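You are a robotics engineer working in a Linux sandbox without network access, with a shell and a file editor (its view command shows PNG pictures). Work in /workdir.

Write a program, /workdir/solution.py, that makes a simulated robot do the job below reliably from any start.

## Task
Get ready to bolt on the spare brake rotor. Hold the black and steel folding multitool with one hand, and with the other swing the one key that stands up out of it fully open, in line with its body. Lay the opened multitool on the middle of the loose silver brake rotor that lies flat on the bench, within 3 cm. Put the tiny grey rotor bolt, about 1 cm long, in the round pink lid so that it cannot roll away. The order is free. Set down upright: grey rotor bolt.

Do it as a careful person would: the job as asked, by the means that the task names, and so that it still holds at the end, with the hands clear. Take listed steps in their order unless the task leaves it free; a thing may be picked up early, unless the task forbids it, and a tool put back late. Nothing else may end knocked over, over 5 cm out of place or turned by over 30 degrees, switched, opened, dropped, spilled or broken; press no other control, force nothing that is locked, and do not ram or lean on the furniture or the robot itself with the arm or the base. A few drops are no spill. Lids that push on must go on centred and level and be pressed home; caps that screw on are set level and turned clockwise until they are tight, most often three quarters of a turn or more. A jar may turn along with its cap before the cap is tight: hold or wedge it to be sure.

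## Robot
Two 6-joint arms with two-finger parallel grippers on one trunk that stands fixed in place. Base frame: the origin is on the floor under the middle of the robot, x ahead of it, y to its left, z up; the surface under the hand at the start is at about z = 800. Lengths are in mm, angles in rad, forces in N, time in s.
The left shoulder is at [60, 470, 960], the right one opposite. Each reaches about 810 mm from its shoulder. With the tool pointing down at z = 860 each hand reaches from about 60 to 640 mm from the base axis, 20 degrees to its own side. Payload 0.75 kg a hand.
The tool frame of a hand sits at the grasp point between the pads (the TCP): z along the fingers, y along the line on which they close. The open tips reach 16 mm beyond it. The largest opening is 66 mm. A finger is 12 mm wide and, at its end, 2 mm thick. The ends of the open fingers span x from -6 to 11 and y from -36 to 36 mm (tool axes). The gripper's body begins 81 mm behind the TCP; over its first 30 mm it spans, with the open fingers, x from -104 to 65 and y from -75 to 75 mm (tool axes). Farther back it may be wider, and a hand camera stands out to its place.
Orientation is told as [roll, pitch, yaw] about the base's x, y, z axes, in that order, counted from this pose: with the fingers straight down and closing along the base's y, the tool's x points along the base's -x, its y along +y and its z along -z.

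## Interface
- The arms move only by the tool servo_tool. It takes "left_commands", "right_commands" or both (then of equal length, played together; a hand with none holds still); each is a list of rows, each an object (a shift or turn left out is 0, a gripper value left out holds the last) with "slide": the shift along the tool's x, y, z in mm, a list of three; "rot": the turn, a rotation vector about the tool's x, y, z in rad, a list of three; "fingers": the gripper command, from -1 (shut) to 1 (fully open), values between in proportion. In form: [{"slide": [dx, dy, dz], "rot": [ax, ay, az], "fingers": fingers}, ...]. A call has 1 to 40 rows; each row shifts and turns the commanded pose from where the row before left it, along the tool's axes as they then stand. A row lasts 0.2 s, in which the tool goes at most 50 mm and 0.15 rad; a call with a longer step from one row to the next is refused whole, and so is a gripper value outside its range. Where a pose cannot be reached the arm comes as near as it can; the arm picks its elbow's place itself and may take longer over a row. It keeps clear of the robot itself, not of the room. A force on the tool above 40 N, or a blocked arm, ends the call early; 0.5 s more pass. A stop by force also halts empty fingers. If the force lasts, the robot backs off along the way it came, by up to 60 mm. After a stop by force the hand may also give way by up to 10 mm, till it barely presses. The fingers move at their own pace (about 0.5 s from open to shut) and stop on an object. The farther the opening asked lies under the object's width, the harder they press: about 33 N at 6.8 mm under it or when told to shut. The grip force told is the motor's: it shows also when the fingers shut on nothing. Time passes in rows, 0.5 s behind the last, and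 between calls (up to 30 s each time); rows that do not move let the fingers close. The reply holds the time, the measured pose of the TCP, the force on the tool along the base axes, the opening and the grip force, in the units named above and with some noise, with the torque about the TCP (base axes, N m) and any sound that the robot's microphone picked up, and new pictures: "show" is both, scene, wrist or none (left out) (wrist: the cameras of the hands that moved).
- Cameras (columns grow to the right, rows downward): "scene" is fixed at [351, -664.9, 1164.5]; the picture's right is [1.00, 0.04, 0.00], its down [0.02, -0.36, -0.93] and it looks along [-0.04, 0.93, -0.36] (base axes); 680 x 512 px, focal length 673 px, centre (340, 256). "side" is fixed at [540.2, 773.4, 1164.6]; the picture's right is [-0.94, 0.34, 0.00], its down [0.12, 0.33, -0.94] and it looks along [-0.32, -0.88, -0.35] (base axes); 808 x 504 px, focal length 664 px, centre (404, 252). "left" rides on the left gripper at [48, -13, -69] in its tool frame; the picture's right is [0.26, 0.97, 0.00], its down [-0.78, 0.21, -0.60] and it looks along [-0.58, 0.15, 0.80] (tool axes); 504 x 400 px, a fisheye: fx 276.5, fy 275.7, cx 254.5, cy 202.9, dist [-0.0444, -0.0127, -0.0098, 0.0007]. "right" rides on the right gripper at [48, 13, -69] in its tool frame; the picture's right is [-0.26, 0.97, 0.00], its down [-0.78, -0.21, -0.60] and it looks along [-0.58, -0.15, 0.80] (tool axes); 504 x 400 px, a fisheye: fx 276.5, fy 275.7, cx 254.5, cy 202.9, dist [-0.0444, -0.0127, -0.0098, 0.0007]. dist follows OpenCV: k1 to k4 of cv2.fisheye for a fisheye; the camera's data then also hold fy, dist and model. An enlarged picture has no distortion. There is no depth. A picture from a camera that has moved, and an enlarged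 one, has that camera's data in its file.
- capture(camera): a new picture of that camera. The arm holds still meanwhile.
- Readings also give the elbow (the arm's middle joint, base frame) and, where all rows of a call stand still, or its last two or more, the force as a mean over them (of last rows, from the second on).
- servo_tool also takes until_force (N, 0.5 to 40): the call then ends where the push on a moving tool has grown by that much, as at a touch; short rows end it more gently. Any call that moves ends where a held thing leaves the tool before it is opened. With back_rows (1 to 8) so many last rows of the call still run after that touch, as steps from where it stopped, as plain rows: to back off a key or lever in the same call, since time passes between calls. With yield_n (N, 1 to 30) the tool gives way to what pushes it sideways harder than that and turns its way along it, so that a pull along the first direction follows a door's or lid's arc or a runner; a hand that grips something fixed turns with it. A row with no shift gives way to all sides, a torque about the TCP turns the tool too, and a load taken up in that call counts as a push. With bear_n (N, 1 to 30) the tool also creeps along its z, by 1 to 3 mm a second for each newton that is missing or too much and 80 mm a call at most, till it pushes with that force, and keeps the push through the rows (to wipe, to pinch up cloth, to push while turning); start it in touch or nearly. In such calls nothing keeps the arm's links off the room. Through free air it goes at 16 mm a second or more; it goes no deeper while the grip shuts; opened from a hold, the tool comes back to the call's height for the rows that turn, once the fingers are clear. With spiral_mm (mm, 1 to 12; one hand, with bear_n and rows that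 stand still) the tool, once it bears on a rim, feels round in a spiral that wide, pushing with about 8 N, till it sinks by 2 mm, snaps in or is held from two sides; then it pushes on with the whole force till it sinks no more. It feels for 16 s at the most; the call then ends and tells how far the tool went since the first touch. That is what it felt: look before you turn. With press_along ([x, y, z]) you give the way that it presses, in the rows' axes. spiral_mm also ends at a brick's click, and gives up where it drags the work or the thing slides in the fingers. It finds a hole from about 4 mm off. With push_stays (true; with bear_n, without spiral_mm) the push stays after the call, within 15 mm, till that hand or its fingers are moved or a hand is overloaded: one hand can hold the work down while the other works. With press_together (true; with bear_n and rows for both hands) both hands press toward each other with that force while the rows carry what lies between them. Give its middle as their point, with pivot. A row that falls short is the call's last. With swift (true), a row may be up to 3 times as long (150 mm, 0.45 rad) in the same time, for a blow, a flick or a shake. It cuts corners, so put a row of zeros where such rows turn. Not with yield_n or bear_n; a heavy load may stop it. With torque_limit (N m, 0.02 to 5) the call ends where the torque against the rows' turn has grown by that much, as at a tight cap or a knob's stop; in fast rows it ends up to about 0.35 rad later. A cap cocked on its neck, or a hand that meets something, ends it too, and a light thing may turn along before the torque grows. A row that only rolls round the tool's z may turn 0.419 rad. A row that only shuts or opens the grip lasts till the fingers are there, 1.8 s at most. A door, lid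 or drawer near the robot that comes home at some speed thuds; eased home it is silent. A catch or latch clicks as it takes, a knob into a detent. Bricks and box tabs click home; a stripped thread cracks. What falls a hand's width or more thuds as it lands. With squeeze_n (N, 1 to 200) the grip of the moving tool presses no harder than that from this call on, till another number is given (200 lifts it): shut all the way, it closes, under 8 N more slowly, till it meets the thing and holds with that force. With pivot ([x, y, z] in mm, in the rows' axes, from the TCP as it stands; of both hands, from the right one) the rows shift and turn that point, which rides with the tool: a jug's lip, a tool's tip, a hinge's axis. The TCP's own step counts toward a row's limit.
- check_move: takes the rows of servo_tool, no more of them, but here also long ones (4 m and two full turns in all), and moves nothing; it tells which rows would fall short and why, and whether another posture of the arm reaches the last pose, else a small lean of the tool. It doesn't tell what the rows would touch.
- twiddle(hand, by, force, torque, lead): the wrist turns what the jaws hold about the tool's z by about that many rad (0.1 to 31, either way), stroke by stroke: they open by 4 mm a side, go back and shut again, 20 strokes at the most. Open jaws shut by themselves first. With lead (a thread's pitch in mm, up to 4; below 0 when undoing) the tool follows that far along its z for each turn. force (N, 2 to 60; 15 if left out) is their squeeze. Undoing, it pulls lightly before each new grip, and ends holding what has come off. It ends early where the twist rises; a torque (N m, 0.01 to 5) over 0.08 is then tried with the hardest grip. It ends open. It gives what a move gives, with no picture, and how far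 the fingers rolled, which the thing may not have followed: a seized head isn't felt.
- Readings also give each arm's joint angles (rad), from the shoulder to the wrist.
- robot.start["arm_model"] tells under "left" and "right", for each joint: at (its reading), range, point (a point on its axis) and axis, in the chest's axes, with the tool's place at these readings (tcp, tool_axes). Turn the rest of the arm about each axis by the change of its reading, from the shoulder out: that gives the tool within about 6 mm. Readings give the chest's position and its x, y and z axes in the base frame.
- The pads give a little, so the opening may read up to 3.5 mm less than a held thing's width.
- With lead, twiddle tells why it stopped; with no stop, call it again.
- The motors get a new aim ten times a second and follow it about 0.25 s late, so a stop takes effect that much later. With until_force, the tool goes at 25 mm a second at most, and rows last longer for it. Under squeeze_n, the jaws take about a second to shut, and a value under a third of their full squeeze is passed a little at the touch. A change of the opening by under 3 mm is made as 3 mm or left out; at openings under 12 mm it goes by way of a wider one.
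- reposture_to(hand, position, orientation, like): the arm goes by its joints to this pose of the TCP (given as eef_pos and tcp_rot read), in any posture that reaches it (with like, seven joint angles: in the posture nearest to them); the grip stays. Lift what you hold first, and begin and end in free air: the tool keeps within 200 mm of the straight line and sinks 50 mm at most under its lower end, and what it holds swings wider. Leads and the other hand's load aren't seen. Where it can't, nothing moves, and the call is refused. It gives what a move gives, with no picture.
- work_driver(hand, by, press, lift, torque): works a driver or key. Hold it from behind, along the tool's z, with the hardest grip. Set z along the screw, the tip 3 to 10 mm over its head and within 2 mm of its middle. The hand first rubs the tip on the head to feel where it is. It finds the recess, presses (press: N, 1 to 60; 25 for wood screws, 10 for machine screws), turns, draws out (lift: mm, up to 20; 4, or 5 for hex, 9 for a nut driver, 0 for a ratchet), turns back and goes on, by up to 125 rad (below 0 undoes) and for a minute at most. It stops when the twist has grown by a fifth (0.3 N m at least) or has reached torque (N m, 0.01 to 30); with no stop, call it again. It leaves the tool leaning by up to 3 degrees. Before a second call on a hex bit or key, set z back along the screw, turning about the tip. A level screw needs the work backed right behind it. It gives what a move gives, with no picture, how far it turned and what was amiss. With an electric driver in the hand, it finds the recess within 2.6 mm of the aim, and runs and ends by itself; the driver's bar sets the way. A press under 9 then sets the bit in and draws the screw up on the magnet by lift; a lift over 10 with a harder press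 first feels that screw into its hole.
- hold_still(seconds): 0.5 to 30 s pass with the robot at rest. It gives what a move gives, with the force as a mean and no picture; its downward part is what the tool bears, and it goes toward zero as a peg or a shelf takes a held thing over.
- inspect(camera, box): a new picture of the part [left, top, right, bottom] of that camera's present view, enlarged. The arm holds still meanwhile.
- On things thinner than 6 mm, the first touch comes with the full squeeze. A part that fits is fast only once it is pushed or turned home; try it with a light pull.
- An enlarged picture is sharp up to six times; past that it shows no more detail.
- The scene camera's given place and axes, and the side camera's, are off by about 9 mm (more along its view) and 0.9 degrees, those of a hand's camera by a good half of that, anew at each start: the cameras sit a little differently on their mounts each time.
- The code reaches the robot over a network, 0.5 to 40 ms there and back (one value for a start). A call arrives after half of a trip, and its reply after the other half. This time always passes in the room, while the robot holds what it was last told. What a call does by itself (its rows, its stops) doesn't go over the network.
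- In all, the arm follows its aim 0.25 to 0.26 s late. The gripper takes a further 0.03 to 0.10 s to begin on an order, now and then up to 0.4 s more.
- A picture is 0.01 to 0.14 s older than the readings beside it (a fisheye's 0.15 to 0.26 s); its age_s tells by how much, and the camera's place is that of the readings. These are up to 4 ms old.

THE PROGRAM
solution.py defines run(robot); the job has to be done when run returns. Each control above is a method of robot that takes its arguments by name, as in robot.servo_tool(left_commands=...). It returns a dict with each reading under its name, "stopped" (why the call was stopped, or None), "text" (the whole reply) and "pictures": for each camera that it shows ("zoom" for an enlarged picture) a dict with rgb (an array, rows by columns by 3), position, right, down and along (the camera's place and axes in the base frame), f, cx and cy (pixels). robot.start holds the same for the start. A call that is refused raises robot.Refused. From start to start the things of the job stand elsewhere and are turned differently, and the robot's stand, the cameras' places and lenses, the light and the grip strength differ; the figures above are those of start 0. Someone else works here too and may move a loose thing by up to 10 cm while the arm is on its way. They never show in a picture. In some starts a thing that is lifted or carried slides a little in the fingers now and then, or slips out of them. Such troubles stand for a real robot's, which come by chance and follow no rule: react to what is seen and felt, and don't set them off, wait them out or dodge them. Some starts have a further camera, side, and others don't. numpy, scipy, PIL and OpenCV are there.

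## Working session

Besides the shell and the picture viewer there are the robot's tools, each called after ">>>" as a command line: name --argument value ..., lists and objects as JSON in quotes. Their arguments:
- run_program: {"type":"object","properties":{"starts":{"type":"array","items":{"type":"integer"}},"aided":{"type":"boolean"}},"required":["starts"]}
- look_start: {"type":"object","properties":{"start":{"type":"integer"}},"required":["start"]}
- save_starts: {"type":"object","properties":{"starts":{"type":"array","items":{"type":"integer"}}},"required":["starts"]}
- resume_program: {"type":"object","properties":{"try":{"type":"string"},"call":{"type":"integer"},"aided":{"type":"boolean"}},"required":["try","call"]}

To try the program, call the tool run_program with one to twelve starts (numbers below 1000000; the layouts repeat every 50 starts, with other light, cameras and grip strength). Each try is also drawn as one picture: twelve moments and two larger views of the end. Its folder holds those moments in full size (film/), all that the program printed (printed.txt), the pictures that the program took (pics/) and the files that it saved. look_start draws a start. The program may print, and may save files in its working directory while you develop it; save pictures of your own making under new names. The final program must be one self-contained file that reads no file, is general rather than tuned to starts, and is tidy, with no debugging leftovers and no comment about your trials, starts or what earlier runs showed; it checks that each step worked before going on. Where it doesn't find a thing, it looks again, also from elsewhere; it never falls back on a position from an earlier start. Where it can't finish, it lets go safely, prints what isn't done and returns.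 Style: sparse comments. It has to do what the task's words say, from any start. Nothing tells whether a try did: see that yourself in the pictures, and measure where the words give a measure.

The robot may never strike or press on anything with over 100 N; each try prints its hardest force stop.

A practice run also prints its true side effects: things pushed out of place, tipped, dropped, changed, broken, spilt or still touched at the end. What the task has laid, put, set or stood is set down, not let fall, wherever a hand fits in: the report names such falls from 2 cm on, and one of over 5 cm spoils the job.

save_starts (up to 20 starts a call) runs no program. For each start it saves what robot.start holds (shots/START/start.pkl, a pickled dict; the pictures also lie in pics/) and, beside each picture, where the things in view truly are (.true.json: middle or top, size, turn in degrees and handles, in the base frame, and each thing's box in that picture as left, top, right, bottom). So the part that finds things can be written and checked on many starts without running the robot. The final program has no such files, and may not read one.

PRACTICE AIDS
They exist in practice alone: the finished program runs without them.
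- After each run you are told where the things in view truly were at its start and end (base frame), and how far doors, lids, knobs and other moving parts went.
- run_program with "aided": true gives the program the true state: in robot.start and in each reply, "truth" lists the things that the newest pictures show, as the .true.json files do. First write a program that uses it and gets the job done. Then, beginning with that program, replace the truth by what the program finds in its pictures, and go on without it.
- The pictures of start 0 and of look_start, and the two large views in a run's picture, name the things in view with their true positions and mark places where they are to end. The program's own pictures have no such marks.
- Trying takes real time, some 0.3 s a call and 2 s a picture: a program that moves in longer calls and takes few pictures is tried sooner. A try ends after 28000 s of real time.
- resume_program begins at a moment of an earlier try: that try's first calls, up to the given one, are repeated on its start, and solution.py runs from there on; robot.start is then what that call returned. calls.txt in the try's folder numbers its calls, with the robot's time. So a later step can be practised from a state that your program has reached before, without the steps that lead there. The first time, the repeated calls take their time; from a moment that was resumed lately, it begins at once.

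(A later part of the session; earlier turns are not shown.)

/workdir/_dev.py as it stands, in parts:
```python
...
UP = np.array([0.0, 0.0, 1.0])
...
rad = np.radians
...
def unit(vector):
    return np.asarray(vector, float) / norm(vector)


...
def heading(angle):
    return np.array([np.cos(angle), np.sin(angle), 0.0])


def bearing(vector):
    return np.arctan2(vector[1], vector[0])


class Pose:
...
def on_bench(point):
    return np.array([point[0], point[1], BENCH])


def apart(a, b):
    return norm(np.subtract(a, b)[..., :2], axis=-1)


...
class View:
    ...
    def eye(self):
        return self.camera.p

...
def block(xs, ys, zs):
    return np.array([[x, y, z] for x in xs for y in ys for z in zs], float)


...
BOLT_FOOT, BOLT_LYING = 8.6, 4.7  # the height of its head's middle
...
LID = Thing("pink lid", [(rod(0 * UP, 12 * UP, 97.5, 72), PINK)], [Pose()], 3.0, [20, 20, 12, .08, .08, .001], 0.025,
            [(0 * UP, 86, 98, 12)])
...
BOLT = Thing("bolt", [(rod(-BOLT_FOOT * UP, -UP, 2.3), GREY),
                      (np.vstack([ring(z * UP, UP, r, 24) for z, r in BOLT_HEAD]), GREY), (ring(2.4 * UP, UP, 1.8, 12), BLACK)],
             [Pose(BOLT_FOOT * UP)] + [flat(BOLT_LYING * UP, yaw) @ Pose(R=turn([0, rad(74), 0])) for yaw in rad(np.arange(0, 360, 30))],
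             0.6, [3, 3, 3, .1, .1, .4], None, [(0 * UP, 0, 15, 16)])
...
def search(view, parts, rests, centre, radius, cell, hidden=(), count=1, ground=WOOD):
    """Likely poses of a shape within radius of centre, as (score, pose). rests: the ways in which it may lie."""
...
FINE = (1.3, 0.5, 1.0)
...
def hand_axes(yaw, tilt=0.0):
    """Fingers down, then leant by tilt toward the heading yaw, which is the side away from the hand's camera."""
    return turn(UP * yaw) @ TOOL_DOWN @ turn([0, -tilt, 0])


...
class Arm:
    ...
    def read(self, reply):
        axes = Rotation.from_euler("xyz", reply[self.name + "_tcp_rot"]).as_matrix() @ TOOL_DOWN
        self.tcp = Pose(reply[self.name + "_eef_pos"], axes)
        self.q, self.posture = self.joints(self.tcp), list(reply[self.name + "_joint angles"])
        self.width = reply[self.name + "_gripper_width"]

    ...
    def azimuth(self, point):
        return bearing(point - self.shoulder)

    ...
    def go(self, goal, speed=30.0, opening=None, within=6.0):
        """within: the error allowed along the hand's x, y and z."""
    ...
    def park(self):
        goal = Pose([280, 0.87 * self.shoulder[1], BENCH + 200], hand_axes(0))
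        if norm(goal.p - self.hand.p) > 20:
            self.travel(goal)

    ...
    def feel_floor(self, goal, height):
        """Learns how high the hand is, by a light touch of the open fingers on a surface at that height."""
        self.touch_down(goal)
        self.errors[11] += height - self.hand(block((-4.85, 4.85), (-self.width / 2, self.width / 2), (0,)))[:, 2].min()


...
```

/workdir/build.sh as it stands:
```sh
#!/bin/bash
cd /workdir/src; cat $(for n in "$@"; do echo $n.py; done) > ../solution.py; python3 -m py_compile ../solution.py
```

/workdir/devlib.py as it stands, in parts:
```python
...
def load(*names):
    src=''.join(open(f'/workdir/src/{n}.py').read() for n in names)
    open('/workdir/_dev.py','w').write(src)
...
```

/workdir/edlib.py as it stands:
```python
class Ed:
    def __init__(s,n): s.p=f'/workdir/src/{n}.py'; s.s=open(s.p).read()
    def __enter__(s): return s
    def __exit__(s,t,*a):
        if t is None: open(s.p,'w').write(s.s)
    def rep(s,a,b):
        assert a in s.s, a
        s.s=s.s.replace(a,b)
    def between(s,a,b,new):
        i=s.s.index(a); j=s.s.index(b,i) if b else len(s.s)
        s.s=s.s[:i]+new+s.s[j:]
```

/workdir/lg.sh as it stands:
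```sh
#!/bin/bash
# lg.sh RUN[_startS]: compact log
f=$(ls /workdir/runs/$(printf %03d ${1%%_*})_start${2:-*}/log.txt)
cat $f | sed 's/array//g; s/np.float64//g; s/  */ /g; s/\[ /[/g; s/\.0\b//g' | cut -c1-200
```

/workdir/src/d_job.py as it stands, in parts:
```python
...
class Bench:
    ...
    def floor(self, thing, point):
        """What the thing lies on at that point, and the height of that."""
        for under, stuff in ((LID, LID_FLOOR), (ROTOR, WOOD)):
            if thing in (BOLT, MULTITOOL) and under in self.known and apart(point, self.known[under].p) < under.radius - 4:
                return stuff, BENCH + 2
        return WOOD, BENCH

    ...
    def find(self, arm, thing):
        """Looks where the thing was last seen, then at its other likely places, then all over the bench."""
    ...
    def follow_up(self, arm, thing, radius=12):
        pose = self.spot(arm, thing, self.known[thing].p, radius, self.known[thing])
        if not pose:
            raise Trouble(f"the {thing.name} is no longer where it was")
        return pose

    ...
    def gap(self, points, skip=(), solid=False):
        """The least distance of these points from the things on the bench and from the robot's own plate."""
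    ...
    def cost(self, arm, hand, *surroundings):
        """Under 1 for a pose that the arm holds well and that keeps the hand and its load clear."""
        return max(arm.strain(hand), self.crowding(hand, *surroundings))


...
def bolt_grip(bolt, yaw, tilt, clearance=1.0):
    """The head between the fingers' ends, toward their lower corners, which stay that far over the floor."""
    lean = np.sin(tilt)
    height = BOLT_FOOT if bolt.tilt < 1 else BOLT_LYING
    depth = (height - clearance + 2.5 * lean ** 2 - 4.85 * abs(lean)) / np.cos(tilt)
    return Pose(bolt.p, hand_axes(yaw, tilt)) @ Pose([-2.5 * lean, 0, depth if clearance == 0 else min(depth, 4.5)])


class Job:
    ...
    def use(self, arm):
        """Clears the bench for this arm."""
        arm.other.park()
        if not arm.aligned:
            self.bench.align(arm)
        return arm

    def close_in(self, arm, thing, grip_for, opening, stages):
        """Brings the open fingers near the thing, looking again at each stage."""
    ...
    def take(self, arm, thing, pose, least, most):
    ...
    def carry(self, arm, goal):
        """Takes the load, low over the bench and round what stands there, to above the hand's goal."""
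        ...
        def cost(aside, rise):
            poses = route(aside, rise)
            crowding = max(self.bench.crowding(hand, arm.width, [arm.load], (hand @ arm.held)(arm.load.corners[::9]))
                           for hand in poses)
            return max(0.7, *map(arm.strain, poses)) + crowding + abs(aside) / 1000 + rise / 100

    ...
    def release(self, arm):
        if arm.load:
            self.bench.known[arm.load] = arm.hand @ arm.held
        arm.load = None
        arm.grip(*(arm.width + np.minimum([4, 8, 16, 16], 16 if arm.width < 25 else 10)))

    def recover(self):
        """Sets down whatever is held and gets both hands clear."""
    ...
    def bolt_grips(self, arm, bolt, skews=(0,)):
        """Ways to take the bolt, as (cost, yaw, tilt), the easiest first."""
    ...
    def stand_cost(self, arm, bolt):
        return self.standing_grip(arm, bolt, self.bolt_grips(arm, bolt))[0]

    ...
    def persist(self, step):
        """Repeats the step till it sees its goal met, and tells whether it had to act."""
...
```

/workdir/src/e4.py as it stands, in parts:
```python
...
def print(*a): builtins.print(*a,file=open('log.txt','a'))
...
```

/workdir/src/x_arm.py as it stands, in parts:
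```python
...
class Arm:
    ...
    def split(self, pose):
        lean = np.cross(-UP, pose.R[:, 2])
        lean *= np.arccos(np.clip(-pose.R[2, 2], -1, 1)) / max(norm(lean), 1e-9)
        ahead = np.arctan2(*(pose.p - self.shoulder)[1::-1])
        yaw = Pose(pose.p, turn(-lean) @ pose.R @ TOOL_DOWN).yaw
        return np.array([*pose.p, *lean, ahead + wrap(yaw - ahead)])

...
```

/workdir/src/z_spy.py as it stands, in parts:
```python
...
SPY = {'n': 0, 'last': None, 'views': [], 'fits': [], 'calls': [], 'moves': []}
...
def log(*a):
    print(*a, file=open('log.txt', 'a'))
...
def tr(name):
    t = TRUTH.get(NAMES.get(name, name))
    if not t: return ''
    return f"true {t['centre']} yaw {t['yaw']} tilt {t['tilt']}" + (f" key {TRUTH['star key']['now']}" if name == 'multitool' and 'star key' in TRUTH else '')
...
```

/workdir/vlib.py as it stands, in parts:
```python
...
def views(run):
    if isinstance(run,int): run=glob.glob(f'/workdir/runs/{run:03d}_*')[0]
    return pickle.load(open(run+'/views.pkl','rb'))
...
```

```bash
cd /workdir; cat vlib.py; cat > t39.py <<'E'
from vlib import *
from _dev import *
import glob,re
rows=[]
for run in sorted(glob.glob('runs/02[6-9]_start*')+glob.glob('runs/03[1-4]_start*')):
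    try: L=open(run+'/log.txt').read().split('\n'); Vw=pickle.load(open(run+'/views.pkl','rb'))
    except Exception: continue
    for i,l in enumerate(L):
        if not l.startswith('FEEL_FLOOR'): continue
        pre=[k for k in range(i) if 'SPOT' in L[k]][-3:]
        post=[k for k in range(i,len(L)) if 'SPOT' in L[k]][:1]
        if not post or 'None' in L[post[0]]: continue
        o=[]
        for k in pre+post:
            m=re.search(r'fit v(\d+) bolt',L[k-1])
            if not m: break
            d=Vw[int(m.group(1))]; f=d['fits'][-1]; p=f[2][0]; rest=f[1][0]; eye=d['cam'][0]
            e11=float(re.findall(r'\[([^\]]*)\] lag',L[k])[0].split()[-1])
            o.append((eye,p,rest[2],e11,d['hand'][1],Pose(*f[1]).tilt))
        if len(o)<4: continue
        R=o[-1][4]; tilt=np.degrees(np.arccos(-R[2,2])); yaw=bearing(-R[:,0]); way=heading(yaw)
        de=o[-1][3]-o[-2][3]
        laid=[e+(p-e)*(z-e[2])/(p[2]-e[2]) for e,p,z,*_ in o]
        # triangulate the last three views, with the felt height
        A=np.zeros((3,3)); b=np.zeros(3)
        for k,(e,p,z,*_) in enumerate(o):
            if k==0: continue
            u=unit(p-e); P=np.eye(3)-np.outer(u,u); A+=P; b+=P@(e+(de*UP if k<3 else 0))
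        t=np.linalg.solve(A,b)
        rows.append((tilt,o[-1][5]>1,de,*[(q-laid[0])@way for q in laid[1:]],(o[-1][1]-laid[-1])@way,o[-1][1][2]-o[-1][2],(t-laid[-1])@way,t[2]-o[-1][2],o[-1][2]%1>0 and o[-1][2] in (806.7,810.6)))
rows=np.array(rows,float); rows=rows[np.argsort(rows[:,0]+100*rows[:,1])]
np.set_printoptions(precision=1,suppress=True,linewidth=200,threshold=10000)
print('tilt lying de  s50 s20 s0 | size-along size-dz | tri-along tri-dz inlid'); print(rows)
E
python3 t39.py
```

```text
from devlib import *
load('a_geom','b_view','c_arm','d_job')
import _dev as M
def views(run):
    if isinstance(run,int): run=glob.glob(f'/workdir/runs/{run:03d}_*')[0]
    return pickle.load(open(run+'/views.pkl','rb'))
def V(d):
    rgb=cv2.imdecode(d['jpg'],1)
    data=dict(rgb=rgb,f=d['f'][0],fy=d['f'][1],cx=d['centre'][0]+.5,cy=d['centre'][1]+.5)
    if d['dist'] is not None: data.update(model='fisheye',dist=d['dist'])
    v=M.View(data,M.Pose(*d['cam'])); v.d=d; v.hand=M.Pose(*d['hand'])
    v.fingers=M.placed(M.finger_parts(d['w']-1,-1,62,M.HIDDEN),v.hand)
    return v
PARTS={t.name:t.parts for t in (M.LID,M.ROTOR,M.MULTITOOL,M.BOLT)}
def show(d,k=1,crop=False,which=-1):
    v=V(d)
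    if d['fits'] and d['fits'][which][0] in PARTS:
        n,_,p,s,g=d['fits'][which]
        return overlay(M,v,M.placed(PARTS[n],M.Pose(*p))+v.fingers,k,crop,g)
    return cv2.resize(gam(v.rgb),None,fx=k,fy=k)
if __name__=='__main__':
    vs=views(int(sys.argv[1])); ids=[int(a) for a in sys.argv[2:]]
    ims=[show(vs[i]) for i in ids]
    ims=[cv2.resize(i,None,fx=600/max(i.shape[:2]),fy=600/max(i.shape[:2]),interpolation=cv2.INTER_AREA if max(i.shape)>600 else cv2.INTER_CUBIC) for i in ims]
    mont(ims,'v/a.png',min(3,len(ids)) if len(ids)!=4 else 2,1.0 if len(ids)<=6 else 0.7,ids)
tilt lying de  s50 s20 s0 | size-along size-dz | tri-along tri-dz inlid
[[  5.1   0.    0.7  -0.7  -1.6  -1.7   0.5  -0.6   3.4  -4.8   0. ]
 [  5.1   0.    0.7  -0.8  -1.7  -1.5   0.4  -0.5   2.2  -3.1   0. ]
 [  5.2   0.    3.3  -0.6  -0.6   2.1  -5.2   6.6  -2.7   3.3   0. ]
 [  5.2   0.    0.6  -0.4  -0.4  -0.8  -0.3   0.4   1.6  -2.1   0. ]
 [  5.3   0.    1.1  -0.5  -0.9  -0.4   0.   -0.    1.4  -1.8   0. ]
 [  5.3   0.    0.8  -1.1  -1.8  -2.3   0.2  -0.3   4.1  -5.6   0. ]
 [  5.3   0.    1.3  -1.8  -2.5  -2.    0.3  -0.3   1.6  -2.    0. ]
 [  5.3   0.   -0.5   0.5   0.1  -0.2  -0.2   0.3   1.2  -2.    0. ]
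 [  5.3   0.   -1.6  -0.   -0.4  -1.8  -0.    0.1   2.2  -3.4   0. ]
 [  5.3   0.    1.1  -0.1  -1.2  -1.2   0.3  -0.6   2.7  -4.1   0. ]
 [  5.3   0.   -1.1   0.1  -0.   -1.   -0.1   0.1   1.6  -2.5   0. ]
 [  5.3   0.    0.4  -0.7  -1.1  -1.3  -1.    1.6   1.4  -2.    0. ]
 [  5.4   0.    1.9  -0.6  -1.7  -1.2   0.3  -0.5   3.4  -5.    0. ]
 [  5.4   0.    1.   -0.1  -0.3  -0.3   0.   -0.1   1.6  -2.3   0. ]
 [  5.4   0.    0.6  -1.6  -2.1  -2.3   0.3  -0.4   2.2  -2.8   0. ]
 [  5.4   0.    0.1   0.1  -0.1  -0.2   0.3  -0.4   0.9  -1.2   0. ]
 [  5.4   0.    0.   -0.2  -1.6  -2.3   1.1  -1.5   5.1  -6.6   0. ]
 [  5.5   0.   -1.6  -0.6  -1.   -2.5  -0.8   1.    2.9  -3.9   0. ]
 [  5.5   0.    0.4  -1.1  -0.6  -0.8  -0.6   1.    0.1  -0.    0. ]
 [  5.5   0.    0.8  -0.3  -0.4  -0.2  -0.4   0.6   0.5  -0.7   0. ]
 [  5.6   0.   -0.1  -0.6  -1.5  -1.3  -0.5   0.8   1.3  -2.    0. ]
 [  5.6   0.   -0.7  -0.3  -1.   -1.3  -0.3   0.4   1.9  -2.9   0. ]
 [ 15.1   0.    1.3  -0.4  -1.6  -1.2   0.   -0.    3.7  -3.7   0. ]
 [ 15.2   0.   -0.5   0.6  -0.3  -0.5  -0.2   0.2   2.2  -2.4   0. ]
 [ 15.2   0.    1.4  -2.   -2.4  -2.2   0.3  -0.3   3.1  -2.9   0. ]
 [ 15.3   0.   -0.4   0.1  -0.4  -0.7   0.2  -0.2   1.3  -1.4   0. ]
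 [ 15.3   0.    1.5  -0.3  -1.5  -0.1  -0.4   0.4   2.   -1.9   0. ]
 [ 15.3   0.   -0.4  -0.4  -0.3  -0.7  -0.4   0.5  -0.1   0.3   0. ]
 [ 15.4   0.   -1.2   0.2  -0.3  -1.3   0.4  -0.4   1.5  -1.7   0. ]
 [ 15.4   0.   -1.6  -0.5  -1.1  -2.4  -0.1   0.1   2.7  -3.    0. ]
 [ 15.6   0.    0.6  -0.9  -1.7  -1.9   0.1  -0.1   4.   -3.7   0. ]
 [ 15.7   0.   -2.4   0.3  -0.3  -2.7  -0.3   0.3   3.5  -3.4   0. ]
 [ 25.5   0.    1.2  -0.1  -1.4  -0.5   0.1  -0.1   4.4  -3.5   0. ]
 [ 25.6   0.    0.3  -1.1  -2.5  -2.6   0.9  -0.6   4.9  -3.4   0. ]
 [ 30.4   0.   -1.3   0.9   0.6  -1.1   0.5  -0.3   1.8  -1.2   0. ]
 [ 29.8   1.    0.   -0.4  -1.   -1.1  -0.   -0.5  -0.2  -3.6   0. ]
 [ 30.1   1.   -2.1  -0.1  -0.2  -0.4  -0.1  -2.6  -0.3  -5.5   1. ]
 [ 30.1   1.    2.   -0.9  -1.4  -2.1  -0.2  -3.5  -0.1  -4.3   0. ]
 [ 30.1   1.    1.5  -1.   -1.6  -2.2   0.   -6.    0.1  -4.2   0. ]
 [ 30.7   1.   -2.9  -0.5  -0.7  -1.3   0.1  -3.7   0.2  -5.8   0. ]
 [ 30.8   1.    0.1  -1.7  -3.7  -3.8   4.4  -2.6   6.2  -3.9   1. ]
 [ 31.2   1.    2.8  -6.1  -5.8   0.3  -1.5   0.8  -7.6   3.9   1. ]
 [ 31.5   1.    0.2  -0.7  -1.7  -0.5   1.6  -0.8   0.4  -0.5   1. ]
 [ 31.9   1.    0.1   0.2  -1.7  -3.1   2.1  -1.2  11.   -6.7   0. ]
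 [ 35.9   1.   -1.5  -0.3  -0.6  -1.2  -0.8  -7.4  -0.6  -6.6   0. ]
 [ 45.2   1.   -0.7  -0.8  -2.1  -5.2   6.8  -2.2   8.   -2.6   0. ]
 [ 45.3   1.   -0.3  -0.8  -1.7  -4.7   6.6  -2.1   8.3  -2.6   0. ]
 [ 51.2   1.    0.3  -3.6  -5.9  -9.   10.8  -1.7  10.1  -1.5   0. ]
 [ 51.3   1.    0.3  -2.6  -9.  -10.5   9.5  -1.5  12.9  -2.3   0. ]
 [ 51.4   1.    0.5  -3.8  -7.2 -11.   10.3  -1.6  14.1  -2.1   0. ]]
```

```bash
cd /workdir; cp -r src src_bak29; grep -n "4\.85\|BOLT_LYING" src/[a-d]_*.py | cut -c1-170; python3 - <<'E'
from edlib import Ed
with Ed('b_view') as e:
    e.rep("BOLT_FOOT, BOLT_LYING = 8.6, 4.7","BOLT_FOOT, BOLT_LYING = 8.6, 4.3")
with Ed('c_arm') as e:
    e.rep("block((-4.85, 4.85), (-self.width / 2, self.width / 2), (0,))","block((-PAD, PAD), (-self.width / 2, self.width / 2), (0,))")
    e.rep("WIDE = 66.0\n","WIDE = 66.0\nPAD = 6.0  # half a finger's width\n")
with Ed('d_job') as e:
    e.rep("""    depth = (height - clearance + 2.5 * lean ** 2 - 4.85 * abs(lean)) / np.cos(tilt)
    return Pose(bolt.p, hand_axes(yaw, tilt)) @ Pose([-2.5 * lean, 0,""","""    depth = (height - clearance + 4 * lean ** 2 - PAD * abs(lean)) / np.cos(tilt)
    return Pose(bolt.p, hand_axes(yaw, tilt)) @ Pose([-4 * lean, 0,""")
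E
./build.sh a_geom b_view c_arm d_job z_spy; grep -l "MOVED spare bolt.*803\] 74" runs/02[789]_start*/log.txt | while read f; do echo $f $(grep -A12 -m1 "MOVED spare bolt.*803\] 74" $f | grep -v "^   " | cut -c1-70 | head -1) $(grep -m2 -e "^BOLT_STEP" $f | tail -1) $(grep "> plan_bolt" $f | tail -1); done
```

```text
src/b_view.py:110:BOLT_FOOT, BOLT_LYING = 8.6, 4.7  # the height of its head's middle
src/b_view.py:135:             [Pose(BOLT_FOOT * UP)] + [flat(BOLT_LYING * UP, yaw) @ Pose(R=turn([0, rad(74), 0])) for yaw in rad(np.arange(0, 360, 30))],
src/b_view.py:141:    finger = np.vstack([block((-4.85 - 0.364 * d, 4.85 + 0.171 * d), (0.102 * d, 1.7 + 0.514 * d), (-d,)) for d in (start, end)])
src/c_arm.py:288:        self.errors[11] += height - self.hand(block((-4.85, 4.85), (-self.width / 2, self.width / 2), (0,)))[:, 2].min()
src/d_job.py:205:    height = BOLT_FOOT if bolt.tilt < 1 else BOLT_LYING
src/d_job.py:206:    depth = (height - clearance + 2.5 * lean ** 2 - 4.85 * abs(lean)) / np.cos(tilt)
src/d_job.py:393:        point = self.lid_spot(arm) + BOLT_LYING * UP
```

>>> resume_program --try "029_start40" --call 33 --aided true

```text
start 40: the program ran to its end; ended at 686 s after 830 calls; force stops 0; side effects: spare bolt tipped; picture: runs/035_start40/film.png
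truly, at the start (base frame, mm): folding multitool middle [572.0, 18.0, 807.0], turned -90.0 degrees; star key middle [580.0, -8.0, 821.0], turned to 70.0 degrees (shut 0.0, open 180.0); slotted brake rotor middle [407.0, 257.0, 801.0], turned 130.0 degrees; spare bolt middle [597.0, -89.0, 805.0], turned 166.0 degrees; pink lid top [405.0, -30.0, 802.0], turned 8.0 degrees; pink tub lid middle [405.0, -30.0, 806.0], turned 8.0 degrees; four millimetre key middle [564.0, 33.0, 807.0], turned to -0.0 degrees (shut 0.0, open 180.0); three millimetre key middle [559.0, -1.0, 807.0], turned to -0.0 degrees (shut 0.0, open 180.0); five millimetre key middle [575.0, 31.0, 807.0], turned to -0.0 degrees (shut 0.0, open 180.0); cross-head key middle [569.0, 0.0, 807.0], turned to -0.0 degrees (shut 0.0, open 180.0); thinnest hex key middle [585.0, 40.0, 807.0], turned to -0.0 degrees (shut 0.0, open 180.0)
truly, at the end (base frame, mm): folding multitool middle [572.0, 18.0, 807.0], turned -90.0 degrees; star key middle [580.0, -8.0, 821.0], turned to 70.0 degrees (shut 0.0, open 180.0); slotted brake rotor middle [407.0, 257.0, 801.0], turned 130.0 degrees; spare bolt middle [716.0, -58.0, 803.0], turned 98.0 degrees; pink lid top [405.0, -30.0, 802.0], turned 8.0 degrees; pink tub lid middle [405.0, -30.0, 806.0], turned 8.0 degrees; four millimetre key middle [564.0, 33.0, 807.0], turned to -0.0 degrees (shut 0.0, open 180.0); five millimetre key middle [575.0, 31.0, 807.0], turned to -0.0 degrees (shut 0.0, open 180.0); three millimetre key middle [559.0, -1.0, 807.0], turned to -0.0 degrees (shut 0.0, open 180.0); thinnest hex key middle [585.0, 40.0, 807.0], turned to -0.0 degrees (shut 0.0, open 180.0); cross-head key middle [569.0, 0.0, 807.0], turned to -0.0 degrees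 (shut 0.0, open 180.0)
truly, parts that move: star key turns from 0 (shut) to 180 (open) degrees: 70 at the start, 70 to 70 on the way, 70 at the end; four millimetre key turns from 0 (shut) to 180 (open) degrees: -0 at the start, -0 to -0 on the way, -0 at the end; three millimetre key turns from 0 (shut) to 180 (open) degrees: -0 at the start, -0 to -0 on the way, -0 at the end; five millimetre key turns from 0 (shut) to 180 (open) degrees: -0 at the start, -0 to -0 on the way, -0 at the end; cross-head key turns from 0 (shut) to 180 (open) degrees: -0 at the start, -0 to -0 on the way, -0 at the end; thinnest hex key turns from 0 (shut) to 180 (open) degrees: -0 at the start, -0 to -0 on the way, -0 at the end; pliers handle turns from 0 (shut) to 32 (open) degrees: 0 at the start, 0 to 0 on the way, 0 at the end; inner race turns from 0 (shut) to 360 (open) degrees: 0 at the start, 0 to 0 on the way, 0 at the end
gave up
```

```bash
cd /workdir; ./lg.sh 35 40 | grep -v search | sed -n 18,100p | cut -c1-170; for f in runs/02[789]_start*/log.txt; do m=$(grep -m1 "^MOVED spare bolt.*803.0\] 74" $f); [ -n "$m" ] && echo $f $m $(grep -m2 -e "^BOLT_STEP" $f | tail -1) $(grep "> plan_bolt" $f | tail -1); done
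```

```text
 #13 r t85 n19 at [353.3 -104.5 966.5] err [-0.3 0.3 0.5] F [4 6 2] w 66
 fit v5 pink lid 0.98 by [-3.8 -4. 4.3] to [409.5 -35.1 800.3] yaw -0 tilt 1.3 []
 SPOT right pink lid (([409.4, -34.9, 800. ]), 0, 0) true [405, -30, 806] yaw 8 tilt 0 err [0. 0.3 -2.2 -0.3 1.9] [0. 0. -0.7] lag [-2 3 2 46 -14 0]
FIND #14 t85 right bolt
 #15 r t89 n15 at [599.6 -130.7 955.9] err [1.5 1. 0.1] F [-1 0 -1] w 66
 fit v7 bolt 0.67 by [-0.3 0.1 -0.3] to [700.1 -81.7 804. ] yaw 6 tilt 74.3 []
 SPOT right bolt (([699.9, -81.9, 804.3]), 6, 74) true [692, -74, 803] yaw 131 tilt 74 err [0. 0.3 -2.2 -0.3 1.9] [0. 0. -0.7] lag [-3 3 1 46 -17 0]
PLAN_BOLT #17 t89 right [699.9 -81.9 804.3]
 -> plan_bolt [0.63, 0.89]
 #18 r t92 n7 at [640.6 -125.2 888.1] err [1.7 0.2 1. ] F [4 3 0] w 26
 #19 r t93 n5 at [654.7 -115.4 871.8] err [-0.1 -0.3 1. ] F [10 5 -2] w 26
 fit v9 bolt 0.67 by [-0.4 -0.3 0.2] to [698.9 -83.4 804.5] yaw 6 tilt 75 []
 SPOT right bolt (([699.2, -83.2, 804.3]), 6, 74) true [692, -74, 803] yaw 131 tilt 74 err [0. 0.3 -2.2 -0.3 1.9] [0. 0. -0.7] lag [-3 3 4 46 -14 -1]
PLAN_BOLT #21 t93 right [699.2 -83.2 804.3]
 -> plan_bolt [0.63, 0.89]
 #22 r t95 n5 at [642. -125.4 889.6] err [0.1 -0.5 0.5] F [17 8 0] w 26
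 #23 r t97 n5 at [625.1 -138. 899.2] err [0.3 -0.8 0.1] F [-5 -2 -4] w 26
 #24 r t99 n9 at [669.8 -103.8 837.6] err [-0.2 0.6 -0.5] F [-6 -3 -2] w 26
 fit v11 bolt 0.63 by [0.1 0.4 -0.5] to [699.9 -83.5 803.8] yaw 8 tilt 76.8 []
 SPOT right bolt (([698.8, -84. , 804.3]), 7, 74) true [692, -74, 803] yaw 131 tilt 74 err [0. 0.3 -2.2 -0.3 1.9] [0. 0. -0.7] lag [-2 3 3 47 -15 0]
 #27 r t101 n7 at [688.6 -91. 818.8] err [-0.4 0.4 -0.4] F [-2 -2 -1] w 26
 fit v13 bolt 0.62 by [-0. -0.1 -0.9] to [699.4 -83.5 803.4] yaw 9 tilt 75.5 []
 SPOT right bolt (([696.5, -84.9, 804.3]), 6, 74) true [692, -74, 803] yaw 131 tilt 74 err [0. 0.3 -2.2 -0.3 1.9] [0. 0. -0.7] lag [-2 2 2 47 -16 0]
FEEL_FLOOR #29 t101 [700.1 -82.3 804.7] 800
 #30 r t103 n7 at [700.5 -82.2 810.4] err [0. -0.2 0.4] F [6 4 -2] w 26
 #31 r t104 n3 at [700.4 -82.6 808.9] err [-1. -0.4 -0.8] F [6 2 -1] w 26
 #32 r t106 n3 at [699.5 -82.3 805.4] err [1. 0.3 0. ] F [-13 -7 0] w 26
 #33 r t107 n3 at [699.1 -81.8 804.7] err [0.3 1. -0.4] F [-17 -8 -1] w 26
 #34 r t108 n3 at [700.2 -81.8 803.7] err [-0.6 0.4 -0.1] F [-13 -5 -1] w 26
 #35 r t109 n3 at [700.7 -81.8 803.8] err [-2.1 0. -0.7] F [-14 -7 -1] w 26
 #36 r t110 n3 at [700.3 -81.2 803.8] err [-3.3 0.8 -1.7] F [-15 -8 1] w 26
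 fit v15 bolt 0.55 by [-0.9 -0.4 -0.6] to [703.4 -81.7 803.7] yaw 0 tilt 71.3 []
 SPOT right bolt None true [692, -74, 803] yaw 131 tilt 74 err [0. 0.3 -2.2 -0.3 1.9] [0. 0. 0.1] lag [-2 2 3 47 -14 0]
 #39 r t112 n4 at [698.8 -81.8 805.5] err [-0.1 1.2 0.4] F [4 3 -2] w 26
 #40 r t113 n2 at [699.2 -82.2 805.8] err [-0.4 0.6 0.3] F [-5 -1 -2] w 26
 #41 r t114 n2 at [699.3 -82.2 805.9] err [-0.5 0.5 0.3] F [-4 -1 -1] w 26
 #42 r t115 n2 at [699.6 -83. 806.3] err [-0.7 -0.2 -0.1] F [-10 -4 -1] w 26
TAKE #42 t115 right bolt [696.5 -84.9 804.3] 
 #43 r t117 n7 at [701. -84. 809.7] err [-3.7 -1.9 -1.9] F [-11 -6 -1] w 0
TROUBLE the fingers did not get the bolt
RECOVER #43 t117
MOVED spare bolt [692, -74, 803] [694, -72, 803] 74
 #44 r t119 n4 at [701.5 -83.7 810.9] err [-5. -1.9 -2.1] F [10 6 -1] w 16.1
 #45 r t121 n9 at [631.2 -134.5 904.1] err [1.2 -0.1 -0.6] F [-4 -1 -3] w 16.1
 #46 r t127 n25 at [279.5 -409.8 1000.2] err [0.5 -0.9 -0.2] F [4 0 1] w 66
 #48 l t129 n4 at [279.1 409.5 1001.6] err F [0 0 0] w 66
BOLT_STEP #49 t129
FIND #49 t129 right pink lid
 #50 r t134 n18 at [389.1 -124.5 966.5] err [0.8 0.1 -0.2] F [-4 -2 -3] w 66
 fit v16 pink lid 1.00 by [-2.6 -6.1 5.1] to [409.8 -35. 801.1] yaw 0 tilt 1.3 []
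 SPOT right pink lid (([409.9, -34.4, 800. ]), 0, 0) true [405, -30, 806] yaw 8 tilt 0 err [0. 0.3 -2.2 -0.4 2. ] [0. 0. -0.4] lag [0 3 2 44 -16 -3]
FIND #51 t134 right bolt
 #52 r t137 n14 at [604.6 -139.8 957.1] err [-0.4 0.5 -0.1] F [-3 -2 -3] w 66
 fit v18 bolt 0.66 by [-0.5 1.1 -0.2] to [701.4 -78.4 804.1] yaw 48 tilt 73.4 []
 SPOT right bolt (([701.2, -78.5, 804.3]), 47, 74) true [694, -72, 803] yaw 143 tilt 74 err [0. 0.3 -2.2 -0.4 2. ] [0. 0. -0.4] lag [-1 3 3 44 -15 -3]
PLAN_BOLT #54 t137 right [701.2 -78.5 804.3]
 -> plan_bolt [0.56, 0.89]
 #55 r t140 n7 at [639.7 -116. 890.7] err [-1.1 0.7 0.1] F [12 6 1] w 26
 #56 r t141 n5 at [651.9 -108.4 871.9] err [0.8 0.7 0. ] F [-10 -5 -3] w 26
 fit v20 bolt 0.74 by [-0.1 0. 0.8] to [699.3 -79.7 805.1] yaw 45 tilt 71.9 []
 SPOT right bolt (([700.5, -79.2, 804.3]), 47, 74) true [694, -72, 803] yaw 143 tilt 74 err [0. 0.3 -2.2 -0.4 2. ] [0. 0. -0.4] lag [-1 3 3 44 -16 -3]
PLAN_BOLT #58 t141 right [700.5 -79.2 804.3]
 -> plan_bolt [0.55, 0.89]
 #59 r t143 n5 at [638.2 -116.3 888.6] err [0.6 0.6 1.4] F [0 0 -3] w 26
 #60 r t145 n5 at [631.3 -121.7 890.7] err [-1.3 0. 0.3] F [15 8 0] w 26
 #61 r t147 n8 at [672.6 -96.1 840.8] err [0.1 0.3 -0.3] F [0 -2 -1] w 26
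 fit v22 bolt 0.68 by [-0.6 -0.1 0.6] to [698.7 -79.9 804.9] yaw 48 tilt 73.9 []
 SPOT right bolt (([699.9, -79.5, 804.3]), 46, 74) true [694, -72, 803] yaw 143 tilt 74 err [0. 0.3 -2.2 -0.4 2. ] [0. 0. -0.4] lag [-2 3 2 47 -17 1]
 #64 r t149 n7 at [688.6 -85.1 816.1] err [1.9 1.2 1.1] F [20 12 -2] w 26
 fit v24 bolt 0.45 by [3.2 1.1 -0.6] to [698.3 -80.2 803.7] yaw 42 tilt 75.9 []
 SPOT right bolt (([696.3, -80.9, 804.3]), 44, 74) true [694, -72, 803] yaw 143 tilt 74 err [0. 0.3 -2.2 -0.4 2. ] [0. 0. -0.4] lag [-2 3 4 47 -17 1]
FEEL_FLOOR #66 t149 [700.1 -78.6 804.7] 800
 #67 r t151 n7 at [700.1 -77.8 811.7] err [-1. 0.7 -0.4] F [12 7 -2] w 26
 #68 r t152 n3 at [699.1 -78.5 806.5] err [1.5 0.6 0.1] F [-3 -1 -1] w 26
 #69 r t154 n3 at [701.3 -79. 808.2] err [-2.1 -1. -0.6] F [-20 -12 0] w 26
 #70 r t155 n3 at [699.9 -78.8 803.8] err [0.8 -0. 0.3] F [-14 -9 -1] w 26
 #71 r t156 n3 at [700.5 -78.6 803.9] err [-0.8 -0.3 -0.2] F [22 13 -2] w 26
 #72 r t157 n3 at [700.4 -78.5 804.1] err [-2.1 -0.1 -1.3] F [-16 -10 -2] w 26
 #73 r t158 n3 at [701.1 -77.8 804. ] err [-3.7 0.1 -1.5] F [8 5 -1] w 26
 fit v26 bolt 0.39 by [0.2 -0.9 -0.8] to [704.2 -78.2 803.5] yaw 29 tilt 78.9 []
 SPOT right bolt None true [694, -72, 803] yaw 143 tilt 74 err [0. 0.3 -2.2 -0.4 2. ] [0. 0. 0.3] lag [-2 2 4 47 -16 1]
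 #76 r t160 n4 at [699.4 -79. 805.9] err [-0.4 0. 0.2] F [16 9 -3] w 26
TAKE #76 t160 right bolt [696.3 -80.9 804.3] 
runs/027_start16/log.txt MOVED spare bolt [473.0, -141.0, 805.0] [444.0, -208.0, 803.0] 74 BOLT_STEP #33 t53 -> plan_bolt [1.76, -0.52]
runs/028_start26/log.txt MOVED spare bolt [501.0, -241.0, 805.0] [599.0, -241.0, 803.0] 74 BOLT_STEP #34 t55 -> plan_bolt [-3.1, -0.52]
runs/028_start33/log.txt MOVED spare bolt [446.0, -181.0, 805.0] [399.0, -251.0, 803.0] 74 BOLT_STEP #31 t51 -> plan_bolt [1.73, -0.63]
runs/029_start35/log.txt MOVED spare bolt [462.0, -259.0, 805.0] [394.0, -232.0, 803.0] 74 BOLT_STEP #35 t53 -> plan_bolt [2.21, 0.54]
runs/029_start40/log.txt MOVED spare bolt [597.0, -89.0, 805.0] [692.0, -74.0, 803.0] 74 BOLT_STEP #33 t58 -> plan_bolt [0.63, 0.79]
```

```bash
cd /workdir; cat > src/z_stress.py <<'E'


def scramble(job, rng, home):
    arm, bench = job.use(job.right), job.bench
    bench.find(arm, LID); bolt = bench.find(arm, BOLT)
    if job.stand_cost(arm, bolt) > 0.9 and job.left.aligned:
        arm = job.use(job.left); bench.find(arm, LID); bolt = bench.find(arm, BOLT)
    if not home: home.append(bolt.p)
    if bolt.tilt > 1 and apart(bolt.p, bench.known[LID].p) > 100: return
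    _, yaw, tilt = job.bolt_grips(arm, bolt)[0]
    bolt = job.close_in(arm, BOLT, lambda pose: bolt_grip(pose, yaw, tilt), 26, (50, 20))
    arm.feel_floor(bolt_grip(bolt, yaw, tilt, 0), bench.floor(BOLT, bolt.p)[1])
    bolt = bench.follow_up(arm, BOLT, 8)
    arm.go(bolt_grip(bolt, yaw, tilt), 8, within=FINE)
    job.take(arm, BOLT, bolt, 5, 14)
    for k in range(3000):
        point = on_bench(home[0] + rng.uniform(55, 100 + k / 10) * heading(rng.uniform(0, 2 * np.pi)))
        if bench.gap(point[None] + UP, [BOLT], solid=True) < 12: continue
        t = tilt + rng.choice([-1, 1]) * rad(32)
        hand = Pose(point + 11 * UP, hand_axes(arm.azimuth(point) + rng.uniform(-1.9, 1.9), t)) @ Pose(-arm.held.p)
        if t < rad(47) and bench.cost(arm, hand, 26, [BOLT]) < 0.9: break
    job.carry(arm, hand); arm.go(hand, 6, within=2); job.release(arm); arm.park()


def stress(self):
    rng = np.random.default_rng(int(abs(self.left.tcp.p[0] * 10 + self.right.tcp.p[1] * 1000))); home = []
    for cycle in range(3):
        SPY['rec'] = 3
        log('SCRAMBLE')
        try: scramble(self, rng, home)
        except Trouble as e: log('SCRAMBLE FAILED', e); self.recover()
        self.right.robot.capture(camera='scene')
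        log('CASE', cycle, tr('bolt'), 'lid', tr('pink lid')); SPY['rec'] = 3; n = SPY['n']
        try: self.persist(self.bolt_step)
        except (SystemExit, Trouble): log('RESULT FAILED', cycle, tr('bolt')); return
        log('RESULT', cycle, tr('bolt'), 'lid', tr('pink lid'), 'troubles', SPY['rec'] - 3, 'calls', SPY['n'] - n)
Job.run = stress
E
./build.sh a_geom b_view c_arm d_job z_spy z_stress
```

```text
(no output)
```

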